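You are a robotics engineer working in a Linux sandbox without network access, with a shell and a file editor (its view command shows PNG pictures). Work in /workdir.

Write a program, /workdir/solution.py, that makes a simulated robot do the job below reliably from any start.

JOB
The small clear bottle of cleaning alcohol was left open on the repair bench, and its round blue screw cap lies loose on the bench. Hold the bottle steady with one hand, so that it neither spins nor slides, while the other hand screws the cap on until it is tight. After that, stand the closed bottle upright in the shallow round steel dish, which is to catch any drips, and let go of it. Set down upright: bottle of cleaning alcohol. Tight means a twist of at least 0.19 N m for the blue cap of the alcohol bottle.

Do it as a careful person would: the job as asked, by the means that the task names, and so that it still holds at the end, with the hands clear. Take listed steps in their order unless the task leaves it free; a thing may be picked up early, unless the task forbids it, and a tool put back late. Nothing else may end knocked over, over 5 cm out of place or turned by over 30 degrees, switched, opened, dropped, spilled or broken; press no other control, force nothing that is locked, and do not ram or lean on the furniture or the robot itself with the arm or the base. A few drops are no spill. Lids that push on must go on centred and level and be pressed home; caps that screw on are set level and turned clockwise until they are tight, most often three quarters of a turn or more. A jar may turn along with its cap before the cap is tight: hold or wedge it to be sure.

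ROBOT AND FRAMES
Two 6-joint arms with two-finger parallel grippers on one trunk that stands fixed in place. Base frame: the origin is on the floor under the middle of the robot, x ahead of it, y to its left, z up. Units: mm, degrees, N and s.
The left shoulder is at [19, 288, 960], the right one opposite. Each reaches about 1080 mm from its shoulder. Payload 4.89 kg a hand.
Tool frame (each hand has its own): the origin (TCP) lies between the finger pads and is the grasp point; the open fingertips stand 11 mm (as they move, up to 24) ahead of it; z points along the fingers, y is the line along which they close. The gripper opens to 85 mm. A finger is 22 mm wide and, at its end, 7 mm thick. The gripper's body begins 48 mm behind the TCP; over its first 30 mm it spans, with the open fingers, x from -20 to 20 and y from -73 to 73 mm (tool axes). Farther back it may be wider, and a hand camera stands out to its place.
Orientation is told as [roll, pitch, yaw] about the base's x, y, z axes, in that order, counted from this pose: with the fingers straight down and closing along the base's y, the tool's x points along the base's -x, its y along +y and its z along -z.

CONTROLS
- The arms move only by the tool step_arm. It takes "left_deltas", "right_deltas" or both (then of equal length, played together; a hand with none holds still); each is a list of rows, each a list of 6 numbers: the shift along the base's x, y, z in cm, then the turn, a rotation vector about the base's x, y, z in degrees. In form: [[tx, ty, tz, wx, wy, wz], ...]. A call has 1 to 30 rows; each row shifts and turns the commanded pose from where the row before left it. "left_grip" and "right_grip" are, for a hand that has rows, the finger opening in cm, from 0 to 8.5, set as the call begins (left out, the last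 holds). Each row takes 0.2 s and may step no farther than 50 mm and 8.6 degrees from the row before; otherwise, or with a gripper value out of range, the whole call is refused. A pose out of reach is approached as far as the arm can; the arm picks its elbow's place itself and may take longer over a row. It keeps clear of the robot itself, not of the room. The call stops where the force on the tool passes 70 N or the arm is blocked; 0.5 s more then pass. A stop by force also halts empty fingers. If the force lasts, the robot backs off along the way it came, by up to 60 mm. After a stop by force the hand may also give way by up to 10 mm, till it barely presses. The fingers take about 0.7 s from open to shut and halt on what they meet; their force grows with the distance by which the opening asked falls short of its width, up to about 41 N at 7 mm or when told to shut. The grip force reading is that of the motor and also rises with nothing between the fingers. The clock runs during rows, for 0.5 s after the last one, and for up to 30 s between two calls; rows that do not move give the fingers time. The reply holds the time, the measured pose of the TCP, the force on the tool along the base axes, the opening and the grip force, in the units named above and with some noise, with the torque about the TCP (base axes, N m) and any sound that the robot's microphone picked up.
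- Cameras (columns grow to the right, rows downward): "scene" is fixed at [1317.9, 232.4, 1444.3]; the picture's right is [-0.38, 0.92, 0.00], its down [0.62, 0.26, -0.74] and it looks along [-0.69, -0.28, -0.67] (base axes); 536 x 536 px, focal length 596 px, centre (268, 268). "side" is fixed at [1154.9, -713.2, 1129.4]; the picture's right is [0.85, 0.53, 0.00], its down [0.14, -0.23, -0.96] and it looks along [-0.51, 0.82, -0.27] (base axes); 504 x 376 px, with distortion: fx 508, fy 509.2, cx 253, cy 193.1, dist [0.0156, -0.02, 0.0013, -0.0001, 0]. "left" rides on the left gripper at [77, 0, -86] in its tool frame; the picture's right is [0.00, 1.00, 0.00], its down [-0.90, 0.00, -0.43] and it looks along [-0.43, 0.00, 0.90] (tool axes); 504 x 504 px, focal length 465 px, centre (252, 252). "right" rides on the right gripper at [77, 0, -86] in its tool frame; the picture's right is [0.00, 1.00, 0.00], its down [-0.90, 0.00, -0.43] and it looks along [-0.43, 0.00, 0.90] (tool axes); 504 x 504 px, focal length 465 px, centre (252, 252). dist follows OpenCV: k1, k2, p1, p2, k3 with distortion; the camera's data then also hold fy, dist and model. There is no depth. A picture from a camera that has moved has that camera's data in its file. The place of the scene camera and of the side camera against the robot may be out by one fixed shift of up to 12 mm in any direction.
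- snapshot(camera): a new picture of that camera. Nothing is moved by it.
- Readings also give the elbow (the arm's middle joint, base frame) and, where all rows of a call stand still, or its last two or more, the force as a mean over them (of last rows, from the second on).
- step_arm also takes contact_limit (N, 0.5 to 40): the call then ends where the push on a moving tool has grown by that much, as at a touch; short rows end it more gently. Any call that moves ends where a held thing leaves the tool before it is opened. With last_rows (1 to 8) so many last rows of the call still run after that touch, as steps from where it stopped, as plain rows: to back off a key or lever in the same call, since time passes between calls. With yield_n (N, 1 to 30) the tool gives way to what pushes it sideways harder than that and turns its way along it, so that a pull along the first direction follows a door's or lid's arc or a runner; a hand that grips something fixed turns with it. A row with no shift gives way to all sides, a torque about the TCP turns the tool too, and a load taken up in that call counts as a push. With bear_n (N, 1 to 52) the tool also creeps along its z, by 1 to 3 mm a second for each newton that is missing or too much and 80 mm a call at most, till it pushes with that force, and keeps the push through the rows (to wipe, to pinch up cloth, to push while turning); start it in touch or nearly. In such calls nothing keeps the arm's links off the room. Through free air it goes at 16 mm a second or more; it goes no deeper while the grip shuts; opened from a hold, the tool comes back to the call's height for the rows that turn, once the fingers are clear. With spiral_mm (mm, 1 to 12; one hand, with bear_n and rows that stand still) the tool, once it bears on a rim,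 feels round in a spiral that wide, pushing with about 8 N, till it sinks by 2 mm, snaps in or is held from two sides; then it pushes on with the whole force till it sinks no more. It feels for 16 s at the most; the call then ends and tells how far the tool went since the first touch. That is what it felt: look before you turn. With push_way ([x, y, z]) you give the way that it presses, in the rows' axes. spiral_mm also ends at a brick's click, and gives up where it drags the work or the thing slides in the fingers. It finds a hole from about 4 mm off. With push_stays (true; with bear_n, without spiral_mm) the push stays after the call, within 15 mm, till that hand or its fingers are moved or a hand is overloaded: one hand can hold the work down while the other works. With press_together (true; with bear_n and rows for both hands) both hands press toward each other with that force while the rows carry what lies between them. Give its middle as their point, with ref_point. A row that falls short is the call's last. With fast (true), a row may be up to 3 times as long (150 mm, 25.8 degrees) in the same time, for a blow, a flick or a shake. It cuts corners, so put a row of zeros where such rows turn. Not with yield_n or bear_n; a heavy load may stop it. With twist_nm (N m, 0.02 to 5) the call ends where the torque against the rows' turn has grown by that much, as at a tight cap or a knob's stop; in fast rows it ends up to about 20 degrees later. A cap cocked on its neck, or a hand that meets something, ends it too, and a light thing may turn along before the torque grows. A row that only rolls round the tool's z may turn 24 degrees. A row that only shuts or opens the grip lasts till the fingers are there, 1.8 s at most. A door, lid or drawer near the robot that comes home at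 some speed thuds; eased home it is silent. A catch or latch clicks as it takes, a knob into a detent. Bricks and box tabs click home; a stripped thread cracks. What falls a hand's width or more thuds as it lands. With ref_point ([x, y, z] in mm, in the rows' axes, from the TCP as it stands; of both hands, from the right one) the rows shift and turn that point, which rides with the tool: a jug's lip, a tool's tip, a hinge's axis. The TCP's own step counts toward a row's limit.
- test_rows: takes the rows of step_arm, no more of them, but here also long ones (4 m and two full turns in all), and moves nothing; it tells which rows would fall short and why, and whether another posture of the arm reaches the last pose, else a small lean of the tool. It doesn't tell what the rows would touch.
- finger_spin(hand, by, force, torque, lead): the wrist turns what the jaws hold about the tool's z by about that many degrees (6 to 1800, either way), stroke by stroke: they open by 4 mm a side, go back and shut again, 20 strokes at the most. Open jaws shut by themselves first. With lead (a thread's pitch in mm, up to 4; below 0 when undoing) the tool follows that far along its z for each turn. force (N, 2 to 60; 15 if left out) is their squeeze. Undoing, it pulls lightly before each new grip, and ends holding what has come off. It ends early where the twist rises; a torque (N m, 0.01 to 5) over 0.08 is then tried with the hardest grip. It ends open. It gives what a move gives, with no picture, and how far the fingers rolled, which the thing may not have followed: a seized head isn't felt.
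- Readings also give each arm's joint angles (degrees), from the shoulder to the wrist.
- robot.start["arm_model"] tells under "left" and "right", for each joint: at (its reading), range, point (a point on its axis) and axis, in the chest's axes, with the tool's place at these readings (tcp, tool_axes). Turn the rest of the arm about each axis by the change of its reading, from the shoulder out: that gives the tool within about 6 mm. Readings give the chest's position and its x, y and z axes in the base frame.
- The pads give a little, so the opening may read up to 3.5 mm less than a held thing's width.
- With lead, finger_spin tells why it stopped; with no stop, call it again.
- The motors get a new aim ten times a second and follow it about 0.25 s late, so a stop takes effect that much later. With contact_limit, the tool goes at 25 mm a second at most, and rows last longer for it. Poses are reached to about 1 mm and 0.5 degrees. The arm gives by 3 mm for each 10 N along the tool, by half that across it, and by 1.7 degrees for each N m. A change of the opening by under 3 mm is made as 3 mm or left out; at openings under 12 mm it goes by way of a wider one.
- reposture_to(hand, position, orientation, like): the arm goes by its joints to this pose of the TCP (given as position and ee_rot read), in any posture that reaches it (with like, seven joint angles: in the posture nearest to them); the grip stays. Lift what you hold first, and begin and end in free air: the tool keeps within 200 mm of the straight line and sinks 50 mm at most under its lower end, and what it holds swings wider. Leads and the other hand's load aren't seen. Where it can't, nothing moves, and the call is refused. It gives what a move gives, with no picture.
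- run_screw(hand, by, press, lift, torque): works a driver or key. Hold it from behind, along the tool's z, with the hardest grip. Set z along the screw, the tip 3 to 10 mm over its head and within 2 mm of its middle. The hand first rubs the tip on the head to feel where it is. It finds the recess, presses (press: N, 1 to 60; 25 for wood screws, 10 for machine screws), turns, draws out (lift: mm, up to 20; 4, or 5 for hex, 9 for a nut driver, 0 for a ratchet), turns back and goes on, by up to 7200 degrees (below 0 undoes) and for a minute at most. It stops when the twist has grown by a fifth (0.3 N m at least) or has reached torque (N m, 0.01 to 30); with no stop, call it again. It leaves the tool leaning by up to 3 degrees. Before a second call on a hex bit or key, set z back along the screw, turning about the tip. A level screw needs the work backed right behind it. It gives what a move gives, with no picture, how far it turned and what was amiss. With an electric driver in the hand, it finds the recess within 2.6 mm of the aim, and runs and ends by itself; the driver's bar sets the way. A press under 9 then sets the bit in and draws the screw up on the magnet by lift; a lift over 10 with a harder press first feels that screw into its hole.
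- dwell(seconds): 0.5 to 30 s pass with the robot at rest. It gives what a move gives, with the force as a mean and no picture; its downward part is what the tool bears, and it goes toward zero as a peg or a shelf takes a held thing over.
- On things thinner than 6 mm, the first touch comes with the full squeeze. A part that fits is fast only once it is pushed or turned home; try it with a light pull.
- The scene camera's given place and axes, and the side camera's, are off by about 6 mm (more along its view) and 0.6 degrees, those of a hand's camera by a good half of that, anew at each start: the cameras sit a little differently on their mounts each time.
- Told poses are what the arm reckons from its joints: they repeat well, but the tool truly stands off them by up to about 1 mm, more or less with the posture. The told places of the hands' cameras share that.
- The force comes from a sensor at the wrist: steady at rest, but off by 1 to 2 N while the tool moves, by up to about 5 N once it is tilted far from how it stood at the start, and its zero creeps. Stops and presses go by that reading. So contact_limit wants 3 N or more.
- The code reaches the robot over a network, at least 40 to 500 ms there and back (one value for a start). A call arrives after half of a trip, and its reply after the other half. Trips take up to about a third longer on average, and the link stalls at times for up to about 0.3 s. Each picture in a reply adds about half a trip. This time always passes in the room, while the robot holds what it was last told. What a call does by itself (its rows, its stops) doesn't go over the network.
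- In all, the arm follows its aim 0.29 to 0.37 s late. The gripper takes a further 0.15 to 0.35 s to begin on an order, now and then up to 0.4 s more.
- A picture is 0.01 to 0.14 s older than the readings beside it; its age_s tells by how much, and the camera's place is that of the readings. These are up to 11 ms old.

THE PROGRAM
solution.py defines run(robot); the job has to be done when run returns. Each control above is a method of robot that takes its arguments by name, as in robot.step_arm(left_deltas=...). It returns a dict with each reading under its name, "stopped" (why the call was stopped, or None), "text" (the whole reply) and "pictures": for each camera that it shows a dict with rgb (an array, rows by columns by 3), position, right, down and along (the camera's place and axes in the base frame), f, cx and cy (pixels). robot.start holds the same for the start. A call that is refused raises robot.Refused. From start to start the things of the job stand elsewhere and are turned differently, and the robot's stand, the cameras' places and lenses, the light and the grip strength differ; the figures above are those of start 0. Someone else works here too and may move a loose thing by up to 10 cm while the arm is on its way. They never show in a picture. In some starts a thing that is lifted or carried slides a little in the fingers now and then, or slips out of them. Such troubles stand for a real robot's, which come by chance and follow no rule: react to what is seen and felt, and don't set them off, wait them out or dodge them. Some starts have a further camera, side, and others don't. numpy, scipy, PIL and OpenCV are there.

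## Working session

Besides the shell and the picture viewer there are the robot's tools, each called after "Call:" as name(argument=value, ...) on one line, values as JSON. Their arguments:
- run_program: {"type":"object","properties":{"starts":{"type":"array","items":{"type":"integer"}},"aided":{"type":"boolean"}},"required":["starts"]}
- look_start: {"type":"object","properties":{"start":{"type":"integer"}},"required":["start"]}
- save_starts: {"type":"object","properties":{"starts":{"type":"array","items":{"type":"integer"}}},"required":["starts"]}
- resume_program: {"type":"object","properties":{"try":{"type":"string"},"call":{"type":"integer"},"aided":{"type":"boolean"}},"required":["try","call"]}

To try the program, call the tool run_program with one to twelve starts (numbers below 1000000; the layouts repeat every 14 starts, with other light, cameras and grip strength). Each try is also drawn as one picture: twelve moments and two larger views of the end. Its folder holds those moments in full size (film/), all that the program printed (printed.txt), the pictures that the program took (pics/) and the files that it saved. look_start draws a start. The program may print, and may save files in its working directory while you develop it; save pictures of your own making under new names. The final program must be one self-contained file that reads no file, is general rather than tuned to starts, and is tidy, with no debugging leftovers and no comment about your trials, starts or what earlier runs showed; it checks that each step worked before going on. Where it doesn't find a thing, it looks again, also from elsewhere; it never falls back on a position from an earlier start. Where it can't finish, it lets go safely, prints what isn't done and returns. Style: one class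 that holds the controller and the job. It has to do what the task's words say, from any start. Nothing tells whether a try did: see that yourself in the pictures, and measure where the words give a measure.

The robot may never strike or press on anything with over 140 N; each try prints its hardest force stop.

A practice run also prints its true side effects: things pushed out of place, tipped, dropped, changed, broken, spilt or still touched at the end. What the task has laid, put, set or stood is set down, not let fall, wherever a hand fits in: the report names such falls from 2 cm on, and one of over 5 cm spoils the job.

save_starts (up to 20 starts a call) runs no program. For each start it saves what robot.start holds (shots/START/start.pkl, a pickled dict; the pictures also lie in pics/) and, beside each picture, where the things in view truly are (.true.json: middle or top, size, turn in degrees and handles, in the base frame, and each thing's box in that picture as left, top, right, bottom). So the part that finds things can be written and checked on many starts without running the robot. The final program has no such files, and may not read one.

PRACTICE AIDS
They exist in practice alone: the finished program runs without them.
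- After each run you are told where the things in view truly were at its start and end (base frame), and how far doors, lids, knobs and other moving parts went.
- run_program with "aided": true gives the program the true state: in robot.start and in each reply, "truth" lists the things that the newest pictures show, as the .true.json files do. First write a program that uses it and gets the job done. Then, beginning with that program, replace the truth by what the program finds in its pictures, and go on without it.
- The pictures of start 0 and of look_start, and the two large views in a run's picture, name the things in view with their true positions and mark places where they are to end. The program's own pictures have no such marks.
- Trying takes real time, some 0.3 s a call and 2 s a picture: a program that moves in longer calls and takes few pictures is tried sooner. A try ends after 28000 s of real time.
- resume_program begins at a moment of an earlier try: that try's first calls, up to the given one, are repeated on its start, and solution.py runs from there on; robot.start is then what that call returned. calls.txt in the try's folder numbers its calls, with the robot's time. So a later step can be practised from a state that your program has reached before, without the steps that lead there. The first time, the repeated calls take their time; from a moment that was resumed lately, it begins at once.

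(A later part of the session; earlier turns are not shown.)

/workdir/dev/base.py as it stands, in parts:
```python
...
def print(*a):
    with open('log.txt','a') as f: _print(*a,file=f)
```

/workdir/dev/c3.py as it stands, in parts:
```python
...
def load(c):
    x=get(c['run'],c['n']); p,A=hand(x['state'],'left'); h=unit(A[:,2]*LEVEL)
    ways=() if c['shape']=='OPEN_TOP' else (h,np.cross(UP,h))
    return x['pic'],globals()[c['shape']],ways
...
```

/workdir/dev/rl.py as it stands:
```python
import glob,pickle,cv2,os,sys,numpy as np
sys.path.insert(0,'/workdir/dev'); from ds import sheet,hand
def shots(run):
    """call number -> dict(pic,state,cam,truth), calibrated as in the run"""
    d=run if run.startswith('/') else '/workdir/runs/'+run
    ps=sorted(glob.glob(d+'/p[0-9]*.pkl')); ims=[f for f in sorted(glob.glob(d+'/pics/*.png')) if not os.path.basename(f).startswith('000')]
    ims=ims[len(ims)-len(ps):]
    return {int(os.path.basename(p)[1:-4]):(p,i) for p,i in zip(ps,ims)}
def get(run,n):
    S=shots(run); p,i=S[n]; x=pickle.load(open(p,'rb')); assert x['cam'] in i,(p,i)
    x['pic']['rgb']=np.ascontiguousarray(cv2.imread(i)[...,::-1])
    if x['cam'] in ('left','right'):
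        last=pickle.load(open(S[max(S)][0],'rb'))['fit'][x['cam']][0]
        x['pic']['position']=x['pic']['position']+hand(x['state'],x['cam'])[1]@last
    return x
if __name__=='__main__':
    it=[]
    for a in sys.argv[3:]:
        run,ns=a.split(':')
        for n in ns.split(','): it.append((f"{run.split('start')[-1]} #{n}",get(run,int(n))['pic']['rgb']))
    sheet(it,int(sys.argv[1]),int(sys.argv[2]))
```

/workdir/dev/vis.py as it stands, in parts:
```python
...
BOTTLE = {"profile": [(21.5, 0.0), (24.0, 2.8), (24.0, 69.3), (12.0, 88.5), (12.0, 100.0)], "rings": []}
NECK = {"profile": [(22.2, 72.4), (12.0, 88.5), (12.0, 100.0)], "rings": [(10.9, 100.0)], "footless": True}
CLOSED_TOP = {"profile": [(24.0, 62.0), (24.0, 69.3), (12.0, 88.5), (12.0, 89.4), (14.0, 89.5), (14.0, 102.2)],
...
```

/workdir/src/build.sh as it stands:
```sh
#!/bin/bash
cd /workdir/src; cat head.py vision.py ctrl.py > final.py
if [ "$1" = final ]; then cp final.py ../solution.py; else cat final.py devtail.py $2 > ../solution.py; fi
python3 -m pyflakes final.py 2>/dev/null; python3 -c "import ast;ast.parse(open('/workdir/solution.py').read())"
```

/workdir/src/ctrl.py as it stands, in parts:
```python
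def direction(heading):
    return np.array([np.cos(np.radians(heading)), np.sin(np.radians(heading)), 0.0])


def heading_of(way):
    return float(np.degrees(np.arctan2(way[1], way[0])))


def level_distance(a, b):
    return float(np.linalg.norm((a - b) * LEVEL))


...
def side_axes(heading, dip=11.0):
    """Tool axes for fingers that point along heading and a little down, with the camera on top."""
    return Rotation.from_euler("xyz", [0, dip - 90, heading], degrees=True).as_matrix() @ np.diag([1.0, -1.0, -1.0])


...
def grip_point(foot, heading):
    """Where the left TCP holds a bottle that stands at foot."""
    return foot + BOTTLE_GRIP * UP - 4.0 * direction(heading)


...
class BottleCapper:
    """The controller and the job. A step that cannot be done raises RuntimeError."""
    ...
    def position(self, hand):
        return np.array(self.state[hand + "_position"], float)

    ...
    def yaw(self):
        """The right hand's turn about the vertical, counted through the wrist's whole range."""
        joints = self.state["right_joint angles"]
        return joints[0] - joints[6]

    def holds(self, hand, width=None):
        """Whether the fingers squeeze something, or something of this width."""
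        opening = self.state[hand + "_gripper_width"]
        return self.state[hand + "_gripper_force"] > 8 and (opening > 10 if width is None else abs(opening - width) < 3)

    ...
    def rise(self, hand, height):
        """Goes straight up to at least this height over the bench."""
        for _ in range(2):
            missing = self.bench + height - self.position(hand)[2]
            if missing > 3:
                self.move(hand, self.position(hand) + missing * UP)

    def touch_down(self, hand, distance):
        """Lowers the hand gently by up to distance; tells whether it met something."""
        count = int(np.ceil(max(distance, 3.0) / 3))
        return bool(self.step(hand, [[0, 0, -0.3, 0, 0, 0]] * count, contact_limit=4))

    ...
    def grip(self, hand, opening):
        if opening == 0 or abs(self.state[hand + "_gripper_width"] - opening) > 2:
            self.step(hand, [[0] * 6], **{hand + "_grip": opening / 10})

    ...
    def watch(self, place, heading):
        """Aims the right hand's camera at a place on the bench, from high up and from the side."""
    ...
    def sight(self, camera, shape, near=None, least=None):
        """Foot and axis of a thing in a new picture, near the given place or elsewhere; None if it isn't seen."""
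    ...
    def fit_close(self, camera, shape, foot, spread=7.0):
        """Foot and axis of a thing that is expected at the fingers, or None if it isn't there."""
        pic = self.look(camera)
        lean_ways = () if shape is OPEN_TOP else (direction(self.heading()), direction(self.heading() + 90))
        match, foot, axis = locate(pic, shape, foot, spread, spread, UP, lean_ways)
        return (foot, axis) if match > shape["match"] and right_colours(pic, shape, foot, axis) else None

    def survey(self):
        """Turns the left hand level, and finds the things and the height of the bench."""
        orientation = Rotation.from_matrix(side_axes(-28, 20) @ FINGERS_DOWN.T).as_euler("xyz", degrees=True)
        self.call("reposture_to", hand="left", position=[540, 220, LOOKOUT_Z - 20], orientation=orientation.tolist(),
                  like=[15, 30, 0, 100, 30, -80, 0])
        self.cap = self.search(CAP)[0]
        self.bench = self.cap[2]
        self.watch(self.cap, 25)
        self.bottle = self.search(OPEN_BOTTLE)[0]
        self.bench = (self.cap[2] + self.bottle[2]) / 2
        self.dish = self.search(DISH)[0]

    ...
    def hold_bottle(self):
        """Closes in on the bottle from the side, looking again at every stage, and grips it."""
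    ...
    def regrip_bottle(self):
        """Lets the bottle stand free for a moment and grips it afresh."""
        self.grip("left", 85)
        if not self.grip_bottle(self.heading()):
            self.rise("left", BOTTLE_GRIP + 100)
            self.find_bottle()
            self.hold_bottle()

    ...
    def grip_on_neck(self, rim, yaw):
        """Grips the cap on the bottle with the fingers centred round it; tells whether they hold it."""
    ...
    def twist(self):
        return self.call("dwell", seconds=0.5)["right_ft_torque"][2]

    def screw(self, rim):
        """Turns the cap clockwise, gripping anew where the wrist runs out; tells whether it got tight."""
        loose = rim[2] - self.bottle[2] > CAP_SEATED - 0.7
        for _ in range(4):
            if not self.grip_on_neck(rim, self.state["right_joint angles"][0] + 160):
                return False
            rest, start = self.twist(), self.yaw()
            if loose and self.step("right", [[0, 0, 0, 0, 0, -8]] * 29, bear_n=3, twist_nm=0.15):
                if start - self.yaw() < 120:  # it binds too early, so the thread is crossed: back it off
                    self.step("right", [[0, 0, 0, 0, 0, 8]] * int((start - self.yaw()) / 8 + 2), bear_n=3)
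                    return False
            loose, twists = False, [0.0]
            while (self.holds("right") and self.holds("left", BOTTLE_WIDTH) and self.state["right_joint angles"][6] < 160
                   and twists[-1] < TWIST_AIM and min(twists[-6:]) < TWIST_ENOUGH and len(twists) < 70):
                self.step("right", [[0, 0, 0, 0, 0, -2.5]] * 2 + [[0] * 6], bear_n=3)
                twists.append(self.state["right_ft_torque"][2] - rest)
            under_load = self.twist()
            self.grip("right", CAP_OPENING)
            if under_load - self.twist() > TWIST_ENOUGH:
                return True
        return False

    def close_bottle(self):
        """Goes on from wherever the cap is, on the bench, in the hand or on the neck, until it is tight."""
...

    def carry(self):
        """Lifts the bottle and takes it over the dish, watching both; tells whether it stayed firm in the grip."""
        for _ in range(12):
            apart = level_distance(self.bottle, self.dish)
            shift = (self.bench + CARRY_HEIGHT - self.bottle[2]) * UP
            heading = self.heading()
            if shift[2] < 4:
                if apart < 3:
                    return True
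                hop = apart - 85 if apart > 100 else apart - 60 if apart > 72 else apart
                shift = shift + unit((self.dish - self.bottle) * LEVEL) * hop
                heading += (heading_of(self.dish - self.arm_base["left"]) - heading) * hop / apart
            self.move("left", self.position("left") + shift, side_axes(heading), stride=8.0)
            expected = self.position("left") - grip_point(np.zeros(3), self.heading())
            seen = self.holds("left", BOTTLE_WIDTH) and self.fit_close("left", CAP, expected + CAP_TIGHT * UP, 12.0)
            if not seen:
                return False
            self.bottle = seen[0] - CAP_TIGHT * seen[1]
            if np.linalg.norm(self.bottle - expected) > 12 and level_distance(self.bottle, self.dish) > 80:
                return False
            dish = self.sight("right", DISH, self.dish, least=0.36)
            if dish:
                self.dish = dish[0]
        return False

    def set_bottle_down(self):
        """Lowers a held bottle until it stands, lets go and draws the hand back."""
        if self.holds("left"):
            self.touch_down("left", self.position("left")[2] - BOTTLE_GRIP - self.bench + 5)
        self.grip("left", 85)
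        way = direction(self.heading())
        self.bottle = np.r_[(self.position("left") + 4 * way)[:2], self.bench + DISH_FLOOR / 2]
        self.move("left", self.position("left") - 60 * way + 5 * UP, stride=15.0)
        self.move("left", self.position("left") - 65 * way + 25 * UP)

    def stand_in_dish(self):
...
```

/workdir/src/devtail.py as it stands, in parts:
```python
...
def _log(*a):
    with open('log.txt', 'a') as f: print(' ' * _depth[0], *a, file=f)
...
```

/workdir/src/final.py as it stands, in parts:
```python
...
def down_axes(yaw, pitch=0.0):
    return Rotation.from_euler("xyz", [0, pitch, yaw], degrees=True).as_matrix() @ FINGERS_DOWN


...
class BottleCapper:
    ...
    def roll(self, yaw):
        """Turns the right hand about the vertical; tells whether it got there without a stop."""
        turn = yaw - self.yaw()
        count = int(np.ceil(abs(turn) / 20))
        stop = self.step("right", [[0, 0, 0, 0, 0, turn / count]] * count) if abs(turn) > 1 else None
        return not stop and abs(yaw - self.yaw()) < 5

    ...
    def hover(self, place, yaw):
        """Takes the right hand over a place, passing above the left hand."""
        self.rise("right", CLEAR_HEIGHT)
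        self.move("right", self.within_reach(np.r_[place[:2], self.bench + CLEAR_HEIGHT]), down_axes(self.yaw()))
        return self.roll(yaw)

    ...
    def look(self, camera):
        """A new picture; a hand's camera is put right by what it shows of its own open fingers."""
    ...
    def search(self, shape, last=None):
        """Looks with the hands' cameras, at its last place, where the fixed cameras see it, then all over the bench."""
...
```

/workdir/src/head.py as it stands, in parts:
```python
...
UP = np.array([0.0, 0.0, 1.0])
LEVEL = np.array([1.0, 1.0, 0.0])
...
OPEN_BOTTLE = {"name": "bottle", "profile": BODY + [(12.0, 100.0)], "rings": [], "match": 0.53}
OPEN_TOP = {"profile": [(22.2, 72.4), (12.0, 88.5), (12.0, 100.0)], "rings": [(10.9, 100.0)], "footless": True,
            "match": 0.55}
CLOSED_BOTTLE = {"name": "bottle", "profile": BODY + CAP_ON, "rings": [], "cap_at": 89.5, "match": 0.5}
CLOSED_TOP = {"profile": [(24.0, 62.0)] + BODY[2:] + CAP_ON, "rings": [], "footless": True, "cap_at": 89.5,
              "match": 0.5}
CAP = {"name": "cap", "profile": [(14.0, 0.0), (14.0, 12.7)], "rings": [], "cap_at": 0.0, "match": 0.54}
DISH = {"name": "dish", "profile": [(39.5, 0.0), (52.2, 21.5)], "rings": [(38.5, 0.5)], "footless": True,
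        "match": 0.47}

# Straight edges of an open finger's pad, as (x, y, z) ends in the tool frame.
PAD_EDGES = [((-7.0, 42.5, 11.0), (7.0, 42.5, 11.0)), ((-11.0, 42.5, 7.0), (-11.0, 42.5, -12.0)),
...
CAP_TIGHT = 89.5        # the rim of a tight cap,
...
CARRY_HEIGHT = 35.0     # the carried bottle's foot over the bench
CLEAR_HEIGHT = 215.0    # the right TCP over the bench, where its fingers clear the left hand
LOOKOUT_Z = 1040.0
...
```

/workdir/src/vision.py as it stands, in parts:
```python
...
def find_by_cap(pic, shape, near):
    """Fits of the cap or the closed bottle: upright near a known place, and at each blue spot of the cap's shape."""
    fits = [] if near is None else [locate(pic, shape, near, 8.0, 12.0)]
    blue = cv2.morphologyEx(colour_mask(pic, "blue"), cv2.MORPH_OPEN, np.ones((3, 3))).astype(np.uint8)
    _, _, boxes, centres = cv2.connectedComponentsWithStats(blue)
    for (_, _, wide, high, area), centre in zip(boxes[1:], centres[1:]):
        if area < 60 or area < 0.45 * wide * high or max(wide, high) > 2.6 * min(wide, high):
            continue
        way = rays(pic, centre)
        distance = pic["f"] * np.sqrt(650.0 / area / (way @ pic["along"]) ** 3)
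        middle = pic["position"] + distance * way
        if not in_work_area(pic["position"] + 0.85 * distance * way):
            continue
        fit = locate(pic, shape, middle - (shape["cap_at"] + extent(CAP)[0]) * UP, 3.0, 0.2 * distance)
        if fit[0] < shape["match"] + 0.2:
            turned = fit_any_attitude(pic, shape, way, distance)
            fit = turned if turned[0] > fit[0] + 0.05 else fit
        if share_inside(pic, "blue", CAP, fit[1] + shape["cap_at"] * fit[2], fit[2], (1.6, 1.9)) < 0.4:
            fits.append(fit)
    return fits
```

```bash
cd /workdir; for s in 34 33; do sed -n '/> screw/,/< screw/p' runs/011_start$s/log.txt | cut -c1-150 | grep -v "grip_on_neck" ; grep -A2 "< screw" runs/011_start$s/log.txt | tail -1 | cut -c1-150;  grep "fit_close(left, cap" runs/011_start$s/log.txt | cut -c1-150| head -8; done
```

```text
  > screw t=54.3
      42 t=56.8 r [715.5, 16.0, 876.9] [0.1, 0.3, -176.3] w 45.2 0.1 F [-0.5, 0.2, 0.4] Tz 0.01 
      43 t=58.0 r [716.0, 14.8, 876.9] [-0.1, -0.2, -176.4] w 45.2 0.0 F [-0.8, -0.9, 0.0] Tz -0.01 
    . fit_close(right, cap, [716.1  15.2 852.7], 5.0) = ([716.5  15.7 851.9], [0. 0. 1.])  #44  0.89
      45 t=59.7 r [716.2, 15.5, 877.0] [-0.1, -0.2, -176.4] w 45.2 0.0 F [-0.7, 0.0, 0.2] Tz -0.03 
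      46 t=61.5 r [716.2, 15.5, 877.1] [-0.1, -0.2, -176.4] w 30.0 32.2 F [-0.6, -0.1, 0.6] Tz -0.04 
     47 t=62.6 r [716.2, 15.5, 877.1] [-0.1, -0.2, -176.4] w 30.0 32.2 F [-0.8, -0.2, 0.8] Tz -0.04 
     48 t=70.9 r [716.3, 15.7, 874.6] [0.0, 0.0, -48.4] w 30.0 31.7 F [-0.6, 0.4, 3.1] Tz 0.01 
     49 t=72.5 r [716.3, 15.7, 874.5] [0.0, 0.0, -53.1] w 30.0 31.8 F [-0.5, 0.2, 3.5] Tz 0.03 
     50 t=74.0 r [716.2, 15.7, 874.4] [0.0, 0.0, -58.1] w 30.0 31.9 F [-0.8, 0.5, 3.7] Tz 0.01 
     51 t=75.6 r [716.2, 15.8, 874.4] [0.0, 0.0, -63.0] w 30.0 31.8 F [-0.3, -0.1, 3.1] Tz 0.09 
     52 t=77.1 r [716.2, 15.8, 874.3] [0.0, 0.0, -67.9] w 30.0 32.2 F [-0.4, -0.2, 1.1] Tz 0.15 
     53 t=78.7 r [716.4, 15.7, 874.3] [0.0, 0.0, -72.8] w 30.0 31.7 F [-2.3, 0.6, 2.9] Tz 0.21 
     54 t=80.2 r [716.3, 15.8, 874.2] [0.0, 0.0, -77.6] w 30.0 31.8 F [0.0, -0.8, 3.0] Tz 0.27 
     55 t=81.3 r [716.3, 15.8, 874.2] [0.0, 0.0, -77.6] w 30.0 31.6 F [-0.4, -1.0, 3.3] Tz 0.26 
     56 t=82.9 r [716.3, 15.5, 873.0] [0.0, 0.0, -78.1] w 44.9 0.0 F [0.3, -0.1, 0.1] Tz 0.0 
     57 t=84.0 r [716.3, 15.5, 873.0] [0.0, 0.0, -78.1] w 44.9 0.1 F [-0.1, -0.3, -0.1] Tz -0.01 
  < screw([716.1  15.2 852.7]) = True
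  . fit_close(left, cap, [715.9  14.9 854.5]) = ([716.1  15.2 849.7], [ 0. -0.  1.])  #59  0.81
  . fit_close(left, cap, [715.9  14.9 854.5]) = None  #17  0.29
   . fit_close(left, cap, [715.4  14.9 866.6], 10.0) = ([716.1  14.  866.6], [ 0. -0.  1.])  #36  0.76
   . fit_close(left, cap, [715.9  14.9 866.8], 10.0) = ([716.5  14.9 866.5], [ 0. -0.  1.])  #38  0.77
  . fit_close(left, cap, [715.9  14.9 854.5]) = ([716.1  15.2 852.7], [ 0. -0.  1.])  #41  0.82
  . fit_close(left, cap, [715.9  14.9 854.5]) = ([716.1  15.2 849.7], [ 0. -0.  1.])  #59  0.81
   . fit_close(left, cap, [716.1  15.4 884.8], 12.0) = ([715.7  15.4 884.3], [ 0. -0.  1.])  #65  0.90
   . fit_close(left, cap, [763.5  20.8 883.7], 12.0) = None  #105  0.35
   . fit_close(left, cap, [765.   22.  884.1], 12.0) = ([764.1  22.6 884.6], [ 0. -0.  1.])  #125  0.89
  > screw t=89.8
      72 t=92.0 r [687.9, 134.5, 876.4] [0.0, -0.2, -167.7] w 44.8 0.0 F [0.0, 0.1, -0.4] Tz -0.01 
      73 t=93.2 r [688.7, 134.4, 876.4] [0.0, -0.2, -167.8] w 44.8 0.1 F [-0.1, -0.1, -0.4] Tz -0.01 
    . fit_close(right, cap, [689.1 133.9 851.6], 5.0) = ([688.2 135.4 851.2], [0. 0. 1.])  #74  0.81
      75 t=95.0 r [689.0, 135.4, 875.3] [0.0, -0.2, -167.8] w 44.8 0.2 F [-0.3, 0.3, -0.6] Tz -0.01 
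      76 t=96.6 r [689.1, 134.9, 875.4] [0.2, -0.2, -167.8] w 28.9 21.2 F [-0.1, -1.9, 0.0] Tz -0.03 
     77 t=97.7 r [689.1, 134.9, 875.4] [0.2, -0.2, -167.8] w 28.9 20.5 F [-0.1, -1.6, 0.4] Tz -0.03 
     78 t=104.9 r [688.1, 134.6, 872.9] [0.1, -0.1, -40.0] w 28.9 20.9 F [-0.3, -0.8, 2.5] Tz 0.01 
     79 t=106.5 r [688.1, 134.6, 872.8] [0.1, -0.1, -44.6] w 28.9 20.9 F [-0.5, -0.1, 2.1] Tz 0.03 
     80 t=108.0 r [688.1, 134.6, 872.8] [0.1, -0.1, -49.6] w 28.9 20.7 F [0.2, -0.1, 2.7] Tz 0.02 
     81 t=109.6 r [688.2, 134.7, 872.7] [0.1, 0.0, -54.7] w 28.9 20.8 F [-1.1, -0.8, 4.0] Tz 0.1 
     82 t=111.2 r [688.2, 134.7, 872.7] [0.1, -0.1, -59.8] w 28.9 20.3 F [-0.5, -0.3, 2.8] Tz 0.16 
     83 t=112.8 r [688.2, 134.7, 872.6] [0.2, -0.1, -64.2] w 28.9 21.1 F [-0.8, -0.5, 4.6] Tz 0.24 
     84 t=114.3 r [688.3, 134.7, 872.6] [0.1, -0.1, -69.4] w 28.9 20.6 F [-0.5, -0.4, 4.3] Tz 0.28 
     85 t=115.4 r [688.3, 134.7, 872.6] [0.1, -0.1, -69.4] w 28.9 21.0 F [-0.6, -0.5, 4.3] Tz 0.28 
     86 t=117.4 r [688.3, 134.6, 872.6] [0.1, -0.1, -69.6] w 44.8 0.1 F [0.2, 0.0, 0.0] Tz -0.01 
     87 t=118.5 r [688.3, 134.6, 872.6] [0.1, -0.1, -69.6] w 44.8 0.0 F [0.0, 0.3, 0.0] Tz -0.01 
  < screw([689.1 133.9 851.6]) = True
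  . fit_close(left, cap, [689.2 133.9 853.5]) = ([689.2 133.9 848.6], [ 0. -0.  1.])  #89  0.83
  . fit_close(left, cap, [689.2 133.9 853.5]) = None  #30  0.25
  . fit_close(left, cap, [689.2 133.9 853.5]) = None  #47  0.26
   . fit_close(left, cap, [689.2 134.1 865.9], 10.0) = ([690.7 133.4 865.7], [0. 0. 1.])  #66  0.69
   . fit_close(left, cap, [689.2 133.9 865.8], 10.0) = ([689.3 134.1 865.8], [0. 0. 1.])  #68  0.70
  . fit_close(left, cap, [689.2 133.9 853.5]) = ([689.1 133.9 851.6], [ 0. -0.  1.])  #71  0.82
  . fit_close(left, cap, [689.2 133.9 853.5]) = ([689.2 133.9 848.6], [ 0. -0.  1.])  #89  0.83
   . fit_close(left, cap, [688.9 134.  884.9], 12.0) = ([688.8 134.1 883.5], [ 0. -0.  1.])  #95  0.87
   . fit_close(left, cap, [792.8 118.9 884.8], 12.0) = ([792.6 118.5 883.7], [ 0. -0.  1.])  #98  0.90
```

```bash
cd /workdir; cat > dev/moved.py <<'E'
import sys,glob,re,json,numpy as np
def truth(s):
    T={}
    for f in glob.glob(f'/workdir/shots/{s%14}/pics/*.true.json'):
        for t in json.load(open(f))['things']: T[{'bot':'bottle','blu':'cap','ste':'dish'}.get(t['name'][:3],'x')]=np.array(t['centre'][:2])
    return T
for d in sorted(sum((glob.glob(f'/workdir/runs/{a}*') for a in sys.argv[1:]),[])):
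    s=int(d.split('start')[-1]); T=truth(s); out={}
    for l in open(d+'/log.txt'):
        m=re.search(r'< search\((\w+).* = \(\[(.*?)\]',l)
        if m and m.group(1) not in out: out[m.group(1)]=round(float(np.linalg.norm(np.array(m.group(2).split(),float)[:2]-T[m.group(1)])))
    if max(out.values())>9: print(s,out)
E
python3 dev/moved.py 008 009 011
```

```text
Traceback (most recent call last):
  File "/workdir/dev/moved.py", line 12, in <module>
    if max(out.values())>9: print(s,out)
       ~~~^^^^^^^^^^^^^^
ValueError: max() iterable argument is empty
```

```bash
cd /workdir; sed -i 's/if max(out.values())>9/if not out or max(out.values())>9/' dev/moved.py; python3 dev/moved.py 009 011; grep -m3 "< search" runs/009_start20/log.txt
```

```text
10 {}
20 {}
21 {}
22 {}
23 {}
24 {}
25 {}
26 {}
27 {}
28 {}
29 {}
3 {}
30 {'cap': 7, 'bottle': 2, 'dish': 12}
34 {'cap': 13, 'bottle': 1, 'dish': 19}
37 {'cap': 11, 'bottle': 1, 'dish': 10}
38 {'cap': 11, 'bottle': 1, 'dish': 10}
39 {'cap': 11, 'bottle': 1, 'dish': 14}
  < search(cap) = [640.5 -78.6 759. ]
  < search(dish) = [938.4  15.9 753.8]
  < search(bottle) = [722.   11.8 753.8]
```

```bash
cd /workdir; python3 - <<'E'
p='src/ctrl.py'; s=open(p).read()
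old=s[s.index('    def carry(self):'):s.index('    def set_bottle_down(self):')]
new='''    def held_foot(self):
        """The foot of the closed bottle in the left hand, however far it has slid down; None if it isn't held."""
        firm = self.position("left") - grip_point(np.zeros(3), self.heading())
        for slide in (0, 20, 40):
            seen = self.holds("left") and self.fit_close("left", CAP, firm + (CAP_TIGHT - slide) * UP, 12.0)
            if seen:
                return seen[0] - CAP_TIGHT * seen[1]
        return None

    def carry(self):
        """Takes the bottle over the dish, watching both; ends early where the bottle has to be gripped afresh.

        It crosses the rim sideways, so that the pads keep the bottle from tipping should it slide down onto the rim.
        """
        for _ in range(14):
            heading = heading_of(self.dish - self.arm_base["left"])
            bearing = (heading_of(self.bottle - self.dish) - heading + 180) % 360 - 180
            goal = self.dish + BESIDE_DISH * direction(heading + np.copysign(np.clip(abs(bearing), 70, 110), bearing))
            if level_distance(self.bottle, goal) < 12 or level_distance(self.bottle, self.dish) < BESIDE_DISH - 8:
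                goal = self.dish
            lift = (self.bench + CARRY_HEIGHT - self.bottle[2]) * UP
            share = 0.0 if lift[2] > 4 else min(100 / max(level_distance(self.bottle, goal), 1.0), 1.0)
            self.move("left", self.position("left") + lift + share * (goal - self.bottle) * LEVEL,
                      side_axes(share * heading + (1 - share) * self.heading()), stride=8.0)
            foot = self.held_foot()
            if foot is None:
                return
            self.bottle = foot
            self.dish = (self.sight("right", DISH, self.dish, least=0.36) or [self.dish])[0]
            apart = level_distance(foot, self.dish)
            slid = np.linalg.norm(grip_point(foot, self.heading()) - self.position("left")) > 12
            if apart < (12 if slid else 4) or (slid and apart > BESIDE_DISH - 8):
                return

'''
s=s.replace(old,new)
s=s.replace('''        for _ in range(4):
            if not self.grip_on_neck(rim, self.state["right_joint angles"][0] + 160):
                return False
            rest, start = self.twist(), self.yaw()
''','''        for _ in range(4):
            rest = self.twist()
            if not self.grip_on_neck(rim, self.state["right_joint angles"][0] + 160):
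                return False
            start = self.yaw()
''')
open(p,'w').write(s)
p='src/head.py'; s=open(p).read()
s=s.replace('''CLEAR_HEIGHT = 215.0 ''','''BESIDE_DISH = 82.0      # the bottle's middle from the dish's, with room between them
CLEAR_HEIGHT = 215.0 ''')
open(p,'w').write(s)
E
cat > src/inj2.py <<'E'


# ---- dev: drop tests while crossing the rim (own fingers opened a little, on the move) ----
def run(robot):
    j = BottleCapper(robot)
    j.survey(); j.hold_bottle(); j.close_bottle()
    _log('READY', j._n)
    mv = BottleCapper.move
    todo = [None]
    def move(self, hand, position, axes=None, stride=35.0, **o):
        if hand == 'left' and stride == 8.0 and todo[0] and level_distance(position, self.dish) < 12 and level_distance(position, self.position('left')) > 60:
            apart, todo[0] = todo[0], None
            p = self.position('left'); d = level_distance(position, p)
            mv(self, hand, p + (position - p) * (d - apart) / d, axes, stride)
            self.grip('left', 51); 
            return mv(self, hand, position, axes, stride, left_grip=0.0) if False else (self.grip('left', 0), mv(self, hand, position, axes, stride))[1]
        return mv(self, hand, position, axes, stride, **o)
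    BottleCapper.move = move
    for apart in [70, 64, 55, 38, 28, 21]:
        todo[0] = apart
        _log('TEST', apart)
        j.stand_in_dish()
        _log('RESULT', apart, j.bottle, j.dish)
        j.rise('left', 154); j.hold_bottle()
        h = j.heading(); j.move('left', j.position('left') + 35 * UP, stride=9)
        j.move('left', j.position('left') - 130 * direction(h), stride=12)
        j.touch_down('left', 50); j.bottle = np.r_[(j.position('left') + 4 * direction(h))[:2], j.bench]; j.regrip_bottle()
E
cd src; ./build.sh dev inj2.py
```

```text
(no output)
```

Call:
run_program(starts=[20], aided=true)

```text
start 20: the program ran to its end; ended at 571 s after 308 calls; force stops 0; side effects: alcohol bottle is still touched; picture: runs/012_start20/film.png
truly, at the start (base frame, mm): bottle of cleaning alcohol middle [716.0, 16.0, 810.0], turned -157.0 degrees; steel screw dish middle [930.0, 19.0, 772.0], turned 72.0 degrees; white cotton wipe middle [644.0, -193.0, 760.0], its own corners [[608.0, -154.0, 760.0], [609.0, -225.0, 760.0], [679.0, -232.0, 760.0], [678.0, -161.0, 760.0]], 100% lying open; blue cap of the alcohol bottle middle [638.0, -80.0, 766.0], turned -90.0 degrees; brown power board middle [778.0, -180.0, 773.0], turned -82.0 degrees
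truly, at the end (base frame, mm): bottle of cleaning alcohol middle [817.0, 76.0, 810.0], turned -150.0 degrees; steel screw dish middle [932.0, 22.0, 772.0], turned 73.0 degrees; blue cap of the alcohol bottle middle [817.0, 76.0, 856.0], turned 54.0 degrees; brown power board middle [778.0, -180.0, 773.0], turned -82.0 degrees; glass rinsing cup middle [948.0, -180.0, 785.0], turned -90.0 degrees; white diffuser plate middle [903.0, 355.0, 761.0], turned 0.0 degrees; white cotton wipe middle [644.0, -193.0, 760.0], its own corners [[608.0, -154.0, 760.0], [609.0, -225.0, 760.0], [679.0, -232.0, 760.0], [678.0, -161.0, 760.0]], 100% lying open; brown capacitor middle [1164.0, 0.0, 853.0], turned 0.0 degrees; small drawer marked FEET middle [1188.0, -140.0, 967.0], slid to 0.0 (shut 0.0, open 110.0); brown capacitor middle [1172.0, -28.0, 853.0], turned 0.0 degrees; small drawer marked LENSES middle [1188.0, -140.0, 911.0], slid to 0.0 (shut 0.0, open 110.0); small drawer marked SALVAGE middle [1188.0, -252.0, 967.0], slid to 0.0 (shut 0.0, open 110.0); small drawer marked SCREWS middle [1188.0, -28.0, 799.0], slid to 0.0 (shut 0.0, open 110.0); small drawer marked CAPS 400V middle [1188.0, -28.0, 855.0], slid to 0.0 (shut 0.0, open 110.0); small drawer marked FUSES middle [1188.0, -28.0, 911.0], slid to 0.0 (shut 0.0, open 110.0); small drawer marked CELLS middle [1188.0, -252.0, 911.0], slid to 0.0 (shut 0.0, open 110.0)
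truly, parts that move: small drawer marked FEET slides from 0 (shut) to 110 (open) mm: 0 at the start, 0 to 0 on the way, 0 at the end; small drawer marked LENSES slides from 0 (shut) to 110 (open) mm: 0 at the start, 0 to 0 on the way, 0 at the end; small drawer marked SALVAGE slides from 0 (shut) to 110 (open) mm: 0 at the start, 0 to 0 on the way, 0 at the end; small drawer marked CELLS slides from 0 (shut) to 110 (open) mm: 0 at the start, 0 to 0 on the way, 0 at the end; small drawer marked DUDS slides from 0 (shut) to 110 (open) mm: 0 at the start, 0 to 0 on the way, 0 at the end; small drawer marked CLIPS slides from 0 (shut) to 110 (open) mm: 0 at the start, 0 to 0 on the way, 0 at the end; small drawer marked FUSES slides from 0 (shut) to 110 (open) mm: 0 at the start, 0 to 0 on the way, 0 at the end; small drawer marked CAPS 400V slides from 0 (shut) to 110 (open) mm: 0 at the start, 0 to 0 on the way, 0 at the end
```

```bash
cd /workdir; grep READY runs/012_start20/log.txt; awk '/TEST/{p=1} /RESULT/{print; p=0} p' runs/012_start20/log.txt | grep -A7 --no-group-separator "TEST\| w 5[01]\.\|< carry" | grep "TEST\|RESULT\|truth\| l \[\|< carry" | uniq | sed 's/ blu.*//; s/ Tz [-0-9.]*//; s/stopped in row.*hand): //' | cut -c1-130 | awk '!(/truth/ && $0==last){print} /truth/{last=$0}' | grep -v "w 85"; grep -c "> hold_bottle" runs/012_start20/log.txt
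```

```text
 READY 59
 TEST 70
     truth bot[716, 16, 810]/0 ste[930, 19, 772]/0
     73 t=122.0 l [878.2, -26.6, 849.2] [0.4, 79.1, 155.6] w 51.3 0.1 F [-1.0, -0.2, -3.4] 
     74 t=124.7 l [878.1, -26.7, 849.3] [0.1, 79.1, 155.4] w 47.2 29.5 F [-0.8, 0.0, -3.1] 
     75 t=127.6 l [928.0, 22.3, 848.3] [0.2, 79.0, 155.6] w 46.7 28.1 F [-0.5, -0.6, -3.0] 
     truth bot[931, 22, 832]/1 ste[930, 19, 772]/0
  < carry() = None
     78 t=132.4 l [928.2, 22.8, 830.2] [0.4, 79.0, 155.8] w 46.7 28.4 F [0.2, -0.7, -2.2] the force on the tool changed by as much
 TEST 64
     truth bot[813, 76, 810]/0 ste[930, 19, 772]/0
     104 t=184.2 l [809.1, 78.4, 848.5] [-1.6, 79.2, 153.8] w 46.4 29.0 F [0.0, -0.4, -4.8] 
     114 t=199.3 l [933.4, 87.3, 848.6] [0.3, 79.0, 155.7] w 51.3 0.2 F [-0.2, 0.0, -3.1] 
     115 t=201.7 l [933.4, 87.4, 848.7] [0.5, 79.0, 155.9] w 47.2 29.7 F [-0.2, -0.2, -3.3] 
     116 t=204.8 l [927.8, 21.9, 848.4] [-0.9, 78.9, 154.5] w 46.7 28.8 F [-0.3, 0.1, -3.3] 
     truth bot[931, 21, 833]/1 ste[930, 18, 772]/0
  < carry() = None
     119 t=209.4 l [928.3, 21.7, 830.3] [-1.2, 78.9, 154.2] w 46.7 28.4 F [-0.2, -0.3, -2.5] the force on the tool changed by as m
 TEST 55
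     truth bot[813, 74, 810]/0 ste[930, 18, 772]/0
     145 t=261.7 l [809.5, 75.8, 848.8] [1.6, 79.1, 157.1] w 46.4 29.4 F [-0.7, -0.2, -4.7] 
     155 t=277.3 l [889.6, -18.1, 848.5] [0.6, 79.1, 155.7] w 50.8 0.0 F [-0.3, -0.5, -3.4] 
     156 t=279.9 l [889.7, -18.1, 848.7] [0.5, 79.1, 155.6] w 46.7 29.7 F [-0.4, -0.5, -3.6] 
     157 t=282.5 l [929.8, 20.9, 848.3] [0.5, 79.0, 155.6] w 46.7 28.9 F [-0.5, -0.7, -3.1] 
     truth bot[933, 20, 833]/1 ste[930, 18, 772]/0
  < carry() = None
     160 t=287.0 l [930.4, 20.7, 829.6] [0.7, 79.1, 155.9] w 46.7 29.1 F [-0.3, -0.5, -2.7] the force on the tool changed by as mu
 TEST 38
     truth bot[815, 74, 810]/0 ste[930, 18, 772]/0
     186 t=340.9 l [811.6, 75.6, 848.0] [-0.7, 78.9, 155.0] w 46.4 30.4 F [0.0, -0.1, -4.6] 
     196 t=357.1 l [931.4, 59.5, 848.4] [0.3, 79.1, 155.7] w 50.8 0.0 F [-0.5, -0.8, -3.7] 
     197 t=359.5 l [931.4, 59.5, 848.5] [0.2, 79.1, 155.6] w 46.7 28.8 F [-0.6, -0.2, -3.2] 
     198 t=361.6 l [928.1, 22.2, 848.3] [-1.2, 78.6, 154.2] w 46.7 29.5 F [-0.6, -0.2, -3.5] 
     truth bot[934, 20, 833]/1 ste[930, 18, 772]/0
  < carry() = None
     201 t=366.4 l [928.9, 21.9, 829.7] [-1.0, 78.7, 154.5] w 46.7 28.8 F [-0.3, -0.5, -2.5] the force on the tool changed by as m
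 TEST 28
     truth bot[818, 74, 810]/0 ste[930, 18, 772]/0
     227 t=418.1 l [814.5, 76.0, 848.6] [-1.1, 78.7, 154.3] w 46.7 29.4 F [-0.3, -0.1, -4.6] 
     237 t=434.1 l [931.2, 49.2, 847.9] [-0.7, 78.9, 155.0] w 50.8 0.1 F [-1.0, 0.0, -3.8] 
     238 t=436.5 l [931.1, 49.2, 847.8] [-0.8, 78.8, 154.8] w 47.2 29.5 F [-0.9, -0.1, -3.4] 
     239 t=438.4 l [928.7, 21.5, 848.4] [-0.7, 78.8, 155.0] w 47.2 28.8 F [-0.1, -0.7, -4.4] 
     truth bot[934, 20, 830]/4 ste[930, 18, 772]/0
  < carry() = None
     242 t=442.9 l [928.8, 21.3, 833.1] [-0.7, 78.8, 155.0] w 46.7 28.7 F [-0.6, -0.8, -3.6] the force on the tool changed by as m
 TEST 21
     truth bot[816, 75, 810]/0 ste[930, 18, 772]/0
     268 t=494.6 l [811.9, 76.9, 849.1] [0.9, 79.3, 156.6] w 46.4 29.9 F [0.0, -0.6, -4.7] 
     278 t=511.1 l [929.4, 42.8, 848.4] [1.4, 79.3, 156.5] w 51.3 0.5 F [-0.7, -1.5, -2.2] 
     279 t=513.5 l [930.6, 42.5, 856.4] [1.0, 80.0, 156.0] w 32.7 28.4 F [0.0, -0.7, 11.5] 
     280 t=515.2 l [929.9, 25.3, 857.7] [-4.4, 79.8, 151.7] w 32.4 25.9 F [0.7, 8.1, 25.9] 
     truth bot[934, 25, 814]/2 ste[932, 24, 772]/0
     truth bot[934, 24, 814]/2 ste[932, 23, 772]/0
     truth bot[934, 23, 814]/2 ste[932, 23, 772]/0
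  < carry() = None
     284 t=519.9 l [930.5, 24.1, 859.0] [-0.9, 80.3, 154.9] w 30.0 19.6 F [-2.1, 0.9, 2.2] the force on the tool changed by as muc
7
```

```bash
cd /workdir; cat > src/inj3.py <<'E'


# ---- dev: tip the cap by quarter turns and look at it ----
def tip(j, middle, yaw, sense, after):
    first, last = (-35, 55)[::sense]
    tcp = middle * LEVEL - sense * (22.5 - after) * direction(yaw)
    j.grip('right', 45); j.hover(middle, yaw)
    ok = j.move('right', tcp + (j.bench + 90) * UP, down_axes(yaw, first)) and j.move('right', tcp + (j.bench + 40) * UP, down_axes(yaw, first))
    _log('ok', ok, j.state['right_joint angles'])
    j.touch_down('right', 28); j.move('right', j.position('right') + 2.5 * UP); j.grip('right', 0)
    j.move('right', j.position('right') + 14 * UP, stride=7)
    ok = j.move('right', j.position('right'), down_axes(yaw, last))
    _log('ok', ok, j.state['right_joint angles'])
    j.touch_down('right', 24); j.grip('right', 45); j.rise('right', 70)
    j.move('right', j.position('right') + 50 * UP, down_axes(yaw))
def run(robot):
    j = BottleCapper(robot)
    j.survey(); j.hold_bottle()
    _log('READY', j._n)
    def middle(): return np.array([v for k, v in j._truth.items() if k.startswith('blue')][0]['centre'])
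    yaw = 150
    j.look('right')
    for after, sense in ((14.3, 1), (6.35, 1), (14.3, -1), (6.35, -1)):
        tip(j, middle(), yaw, sense, after)
        _log('TIPPED', j._n)
        for y, hgt in ((yaw, 120), (yaw, 50), (yaw - 60, 120), (yaw-120, 215)):
            j.move('right', middle() * LEVEL + (760 + hgt) * UP, down_axes(j.yaw())); j.roll(y) if hgt > 100 else None
            j.sight('right', CAP)
E
cd src; ./build.sh dev inj3.py
```

```text
(no output)
```

Call:
run_program(starts=[8], aided=true)

```text
start 8: the program crashed; ended at 42 s after 27 calls; force stops 0; side effects: none; picture: runs/013_start8/film.png
truly, at the start (base frame, mm): bottle of cleaning alcohol middle [718.0, 94.0, 810.0], turned -72.0 degrees; steel screw dish middle [836.0, 53.0, 772.0], turned 79.0 degrees; white cotton wipe middle [644.0, -243.0, 760.0], its own corners [[608.0, -204.0, 760.0], [609.0, -275.0, 760.0], [679.0, -282.0, 760.0], [678.0, -211.0, 760.0]], 100% lying open; blue cap of the alcohol bottle middle [670.0, -75.0, 766.0], turned -90.0 degrees; brown power board middle [810.0, -175.0, 773.0], turned -82.0 degrees
truly, at the end (base frame, mm): bottle of cleaning alcohol middle [718.0, 94.0, 810.0], turned -72.0 degrees; steel screw dish middle [836.0, 53.0, 772.0], turned 79.0 degrees; white cotton wipe middle [644.0, -243.0, 760.0], its own corners [[608.0, -204.0, 760.0], [609.0, -275.0, 760.0], [679.0, -282.0, 760.0], [678.0, -211.0, 760.0]], 100% lying open; blue cap of the alcohol bottle middle [670.0, -75.0, 766.0], turned -90.0 degrees; brown power board middle [810.0, -175.0, 773.0], turned -82.0 degrees
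truly, parts that move: small drawer marked FUSES slides from 0 (shut) to 110 (open) mm: 0 at the start, 0 to 0 on the way, 0 at the end; small drawer marked CAPS 400V slides from 0 (shut) to 110 (open) mm: 0 at the start, 0 to 0 on the way, 0 at the end; small drawer marked SPACERS slides from 0 (shut) to 110 (open) mm: 0 at the start, 0 to 0 on the way, 0 at the end; small drawer marked CLIPS slides from 0 (shut) to 110 (open) mm: 0 at the start, 0 to 0 on the way, 0 at the end; small drawer marked SCREWS slides from 0 (shut) to 110 (open) mm: 0 at the start, 0 to 0 on the way, 0 at the end
Traceback (most recent call last):
  File "solution.py", line 943, in run
    j.survey(); j.hold_bottle()
    ~~~~~~~~^^
  File "solution.py", line 900, in g
    try: r = f(self, *a, **k)
             ~^^^^^^^^^^^^^^^
  File "solution.py", line 531, in survey
    self.bottle = self.search(OPEN_BOTTLE)[0]
                  ~~~~~~~~~~~^^^^^^^^^^^^^
  File "solution.py", line 900, in g
    try: r = f(self, *a, **k)
             ~^^^^^^^^^^^^^^^
  File "solution.py", line 514, in search
    raise RuntimeError(f"the {shape['name']} is nowhere to be seen")
RuntimeError: the bottle is nowhere to be seen
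```

```bash
cd /workdir; cut -c1-190 runs/013_start8/log.txt | grep -v truth | head -30; python3 dev/rl.py 4 400 013_start8:2,3,4,5,6,7,8,9 2>&1 | tail -3; cat runs/013_start8/calls.txt | head -14
```

```text
 > survey t=0.0
    1 t=3.8 l [539.8, 220.0, 1019.9] [0.1, 70.0, 151.9] w 85.1 0.1 F [1.5, 0.7, 2.9] Tz -0.18 
  > search t=3.8
   . sight(right, cap, None) = ([828.2 167.2 277.2], [0.1 0.8 0.5])  #2  0.37 0.55 0.55 0.48 0.56
  < search(cap) = ([828.2 167.2 277.2], [0.1 0.8 0.5])
    3 t=7.8 r [651.6, 84.3, 1040.5] [0.2, -15.0, 25.0] w 85.1 0.1 F [-0.3, -0.1, 0.2] Tz 0.0 
  > search t=7.8
   . sight(left, bottle, None) = None  #4  0.32 0.27 0.15
   . sight(right, bottle, None) = None  #5  0.27 0.22 0.24
   . sight(scene, bottle) = None  #6  0.45 0.25 0.27
   . sight(side, bottle) = None  #7  0.26 0.33 0.25
     8 t=13.1 r [520.6, -231.1, 1039.3] [-0.2, -14.7, 35.0] w 85.1 0.0 F [0.0, 0.0, -0.4] Tz 0.01 
   . sight(right, bottle) = None  #9  0.33 0.27 0.27
     10 t=16.2 r [741.1, -232.0, 1040.4] [0.1, -15.1, 35.0] w 85.1 0.0 F [-1.0, 0.1, 0.0] Tz -0.02 
   . sight(right, bottle) = None  #11  0.44 0.27 0.26
     12 t=19.5 r [789.5, 8.6, 1039.3] [0.1, -15.1, 34.9] w 85.1 0.1 F [-0.6, 0.2, 0.6] Tz -0.03 
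   . sight(right, bottle) = None  #13  0.21 0.23 0.24
     14 t=22.8 r [540.2, 7.3, 1040.0] [-0.2, -14.9, 35.0] w 85.1 0.1 F [-0.4, 0.3, -0.4] Tz 0.0 
   . sight(right, bottle) = None  #15  0.25 0.17 0.22
     16 t=25.7 r [390.0, -112.0, 1040.2] [-0.1, -15.2, 35.0] w 85.1 0.1 F [0.2, 0.2, 0.0] Tz -0.01 
   . sight(right, bottle) = None  #17  0.26 0.33 0.26
     18 t=29.4 r [646.1, -312.2, 1040.4] [0.2, -15.0, 80.1] w 85.1 0.1 F [-0.7, 0.6, 0.3] Tz -0.03 
   . sight(right, bottle) = None  #19  0.32 0.34 0.24
     20 t=32.5 r [865.9, -312.2, 1038.9] [0.0, -15.0, 80.1] w 85.1 0.1 F [-0.8, 0.5, 0.0] Tz -0.03 
   . sight(right, bottle) = None  #21  0.48 0.36 0.27
     22 t=35.5 r [878.3, -87.1, 1040.9] [-0.1, -15.0, 80.1] w 85.1 0.0 F [-0.6, 0.1, -0.1] Tz -0.04 
   . sight(right, bottle) = None  #23  0.35 0.26 0.35
     24 t=38.5 r [666.4, -72.6, 1040.5] [-0.1, -15.0, 80.1] w 85.1 0.1 F [-0.1, 0.5, 0.0] Tz -0.02 
   . sight(right, bottle) = None  #25  0.24 0.26 0.31
     26 t=41.5 r [516.4, -191.3, 1039.3] [-0.1, -15.0, 80.1] w 85.1 0.1 F [-0.4, 0.4, 0.2] Tz -0.01 
    S=shots(run); p,i=S[n]; x=pickle.load(open(p,'rb')); assert x['cam'] in i,(p,i)
                      ~^^^
KeyError: 3
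1 3.8 s reposture_to
2 3.8 s snapshot
3 7.8 s step_arm
4 7.9 s snapshot
5 8.6 s snapshot
6 9.4 s snapshot
7 9.8 s snapshot
8 13.1 s step_arm
9 13.2 s snapshot
10 16.2 s step_arm
11 16.3 s snapshot
12 19.5 s step_arm
13 19.5 s snapshot
14 22.8 s step_arm
```

```bash
cd /workdir; python3 dev/rl.py 3 450 013_start8:2,5,6
```

```text
(no output)
```

View /workdir/dev/t.png

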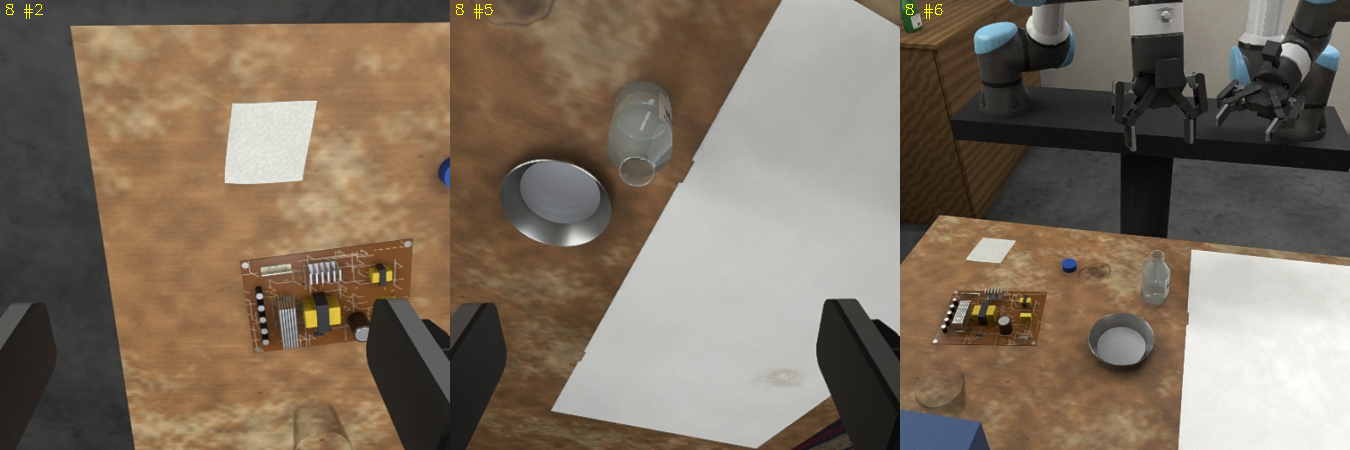

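```bash
cd /workdir; grep -h "sight(.*, cap" runs/011*/log.txt | grep -v None\ \ # | awk '{c=$2; m=0; for(i=NF;$i !~ /#/;i--) if($i>m)m=$i; print c,m}' | sort | awk '{a[$1]=a[$1]" "$2} END{for(k in a)print k,a[k]}' | cut -c1-300; python3 - <<'E'
p='src/vision.py'; s=open(p).read()
s=s.replace('''    for (_, _, wide, high, area), centre in zip(boxes[1:], centres[1:]):
        if area < 60 or area < 0.45 * wide * high or max(wide, high) > 2.6 * min(wide, high):
            continue
''','''    for (left, top, wide, high, area), centre in zip(boxes[1:], centres[1:]):
        cut_off = min(left, top, blue.shape[1] - left - wide, blue.shape[0] - top - high) == 0
        if cut_off or area < 60 or area < 0.45 * wide * high or max(wide, high) > 2.6 * min(wide, high):
            continue
''')
open(p,'w').write(s)
p='src/ctrl.py'; s=open(p).read()
s=s.replace('''        self.cap = self.search(CAP)[0]
        self.bench = self.cap[2]
        self.watch(self.cap, 25)
''','''        self.watch(self.search(CAP)[0], 25)
        self.cap = self.search(CAP)[0]
        self.bench = self.cap[2]
''')
s=s.replace('''        return (foot, axis) if match > shape["match"] and right_colours''','''        return (foot, axis) if match > CLOSE_MATCH and right_colours''')
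open(p,'w').write(s)
p='src/head.py'; s=open(p).read()
s=s.replace('''"rings": [(10.9, 100.0)], "footless": True,
            "match": 0.55}''','''"rings": [(10.9, 100.0)], "footless": True}''')
s=s.replace('''"footless": True, "cap_at": 89.5,
              "match": 0.5}''','''"footless": True, "cap_at": 89.5}''')
s=s.replace('''"cap_at": 0.0, "match": 0.54}''','''"cap_at": 0.0, "match": 0.68}''')
s=s.replace('''        "match": 0.47}
''','''        "match": 0.47}
CLOSE_MATCH = 0.5       # least edge match of a thing at the fingers, which hide some of it
''')
open(p,'w').write(s)
E
cd src; ./build.sh dev inj3.py
```

```text
sight(left,  0.90 0.90
sight(right,  0.61 0.63 0.73 0.89 0.89 0.89 0.89 0.89 0.89 0.89 0.89 0.89 0.90 0.90 0.90 0.90 0.90 0.90 0.90 0.90 0.90 0.90 0.90 0.90 0.90 0.90 0.90 0.90 0.90 0.90 0.90 0.90 0.90 0.91 0.91 0.91 0.91 0.91 0.91 0.91 0.91 0.91 0.91 0.91 0.91 0.91 0.91 0.91 0.91 0.91 0.91 0.91 0.91 0.91 0.91 0.91 0.91 0
```

Call:
run_program(starts=[8], aided=true)

```text
start 8: the program ran to its end; ended at 170 s after 111 calls; force stops 0; side effects: alcohol bottle is still touched; picture: runs/014_start8/film.png
truly, at the start (base frame, mm): bottle of cleaning alcohol middle [718.0, 94.0, 810.0], turned -72.0 degrees; steel screw dish middle [836.0, 53.0, 772.0], turned 79.0 degrees; white cotton wipe middle [644.0, -243.0, 760.0], its own corners [[608.0, -204.0, 760.0], [609.0, -275.0, 760.0], [679.0, -282.0, 760.0], [678.0, -211.0, 760.0]], 100% lying open; blue cap of the alcohol bottle middle [670.0, -75.0, 766.0], turned -90.0 degrees; brown power board middle [810.0, -175.0, 773.0], turned -82.0 degrees
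truly, at the end (base frame, mm): bottle of cleaning alcohol middle [718.0, 93.0, 810.0], turned -72.0 degrees; steel screw dish middle [836.0, 53.0, 772.0], turned 79.0 degrees; blue cap of the alcohol bottle middle [676.0, -75.0, 766.0], turned -75.0 degrees; brown power board middle [810.0, -175.0, 773.0], turned -82.0 degrees; white cotton wipe middle [644.0, -243.0, 760.0], its own corners [[608.0, -204.0, 760.0], [609.0, -275.0, 760.0], [679.0, -282.0, 760.0], [678.0, -211.0, 760.0]], 100% lying open; white diffuser plate middle [935.0, 360.0, 761.0], turned 0.0 degrees; glass rinsing cup middle [980.0, -175.0, 785.0], turned -90.0 degrees
truly, parts that move: top drawer of the chest slides from 0 (shut) to 380 (open) mm: 0 at the start, 0 to 0 on the way, 0 at the end
```

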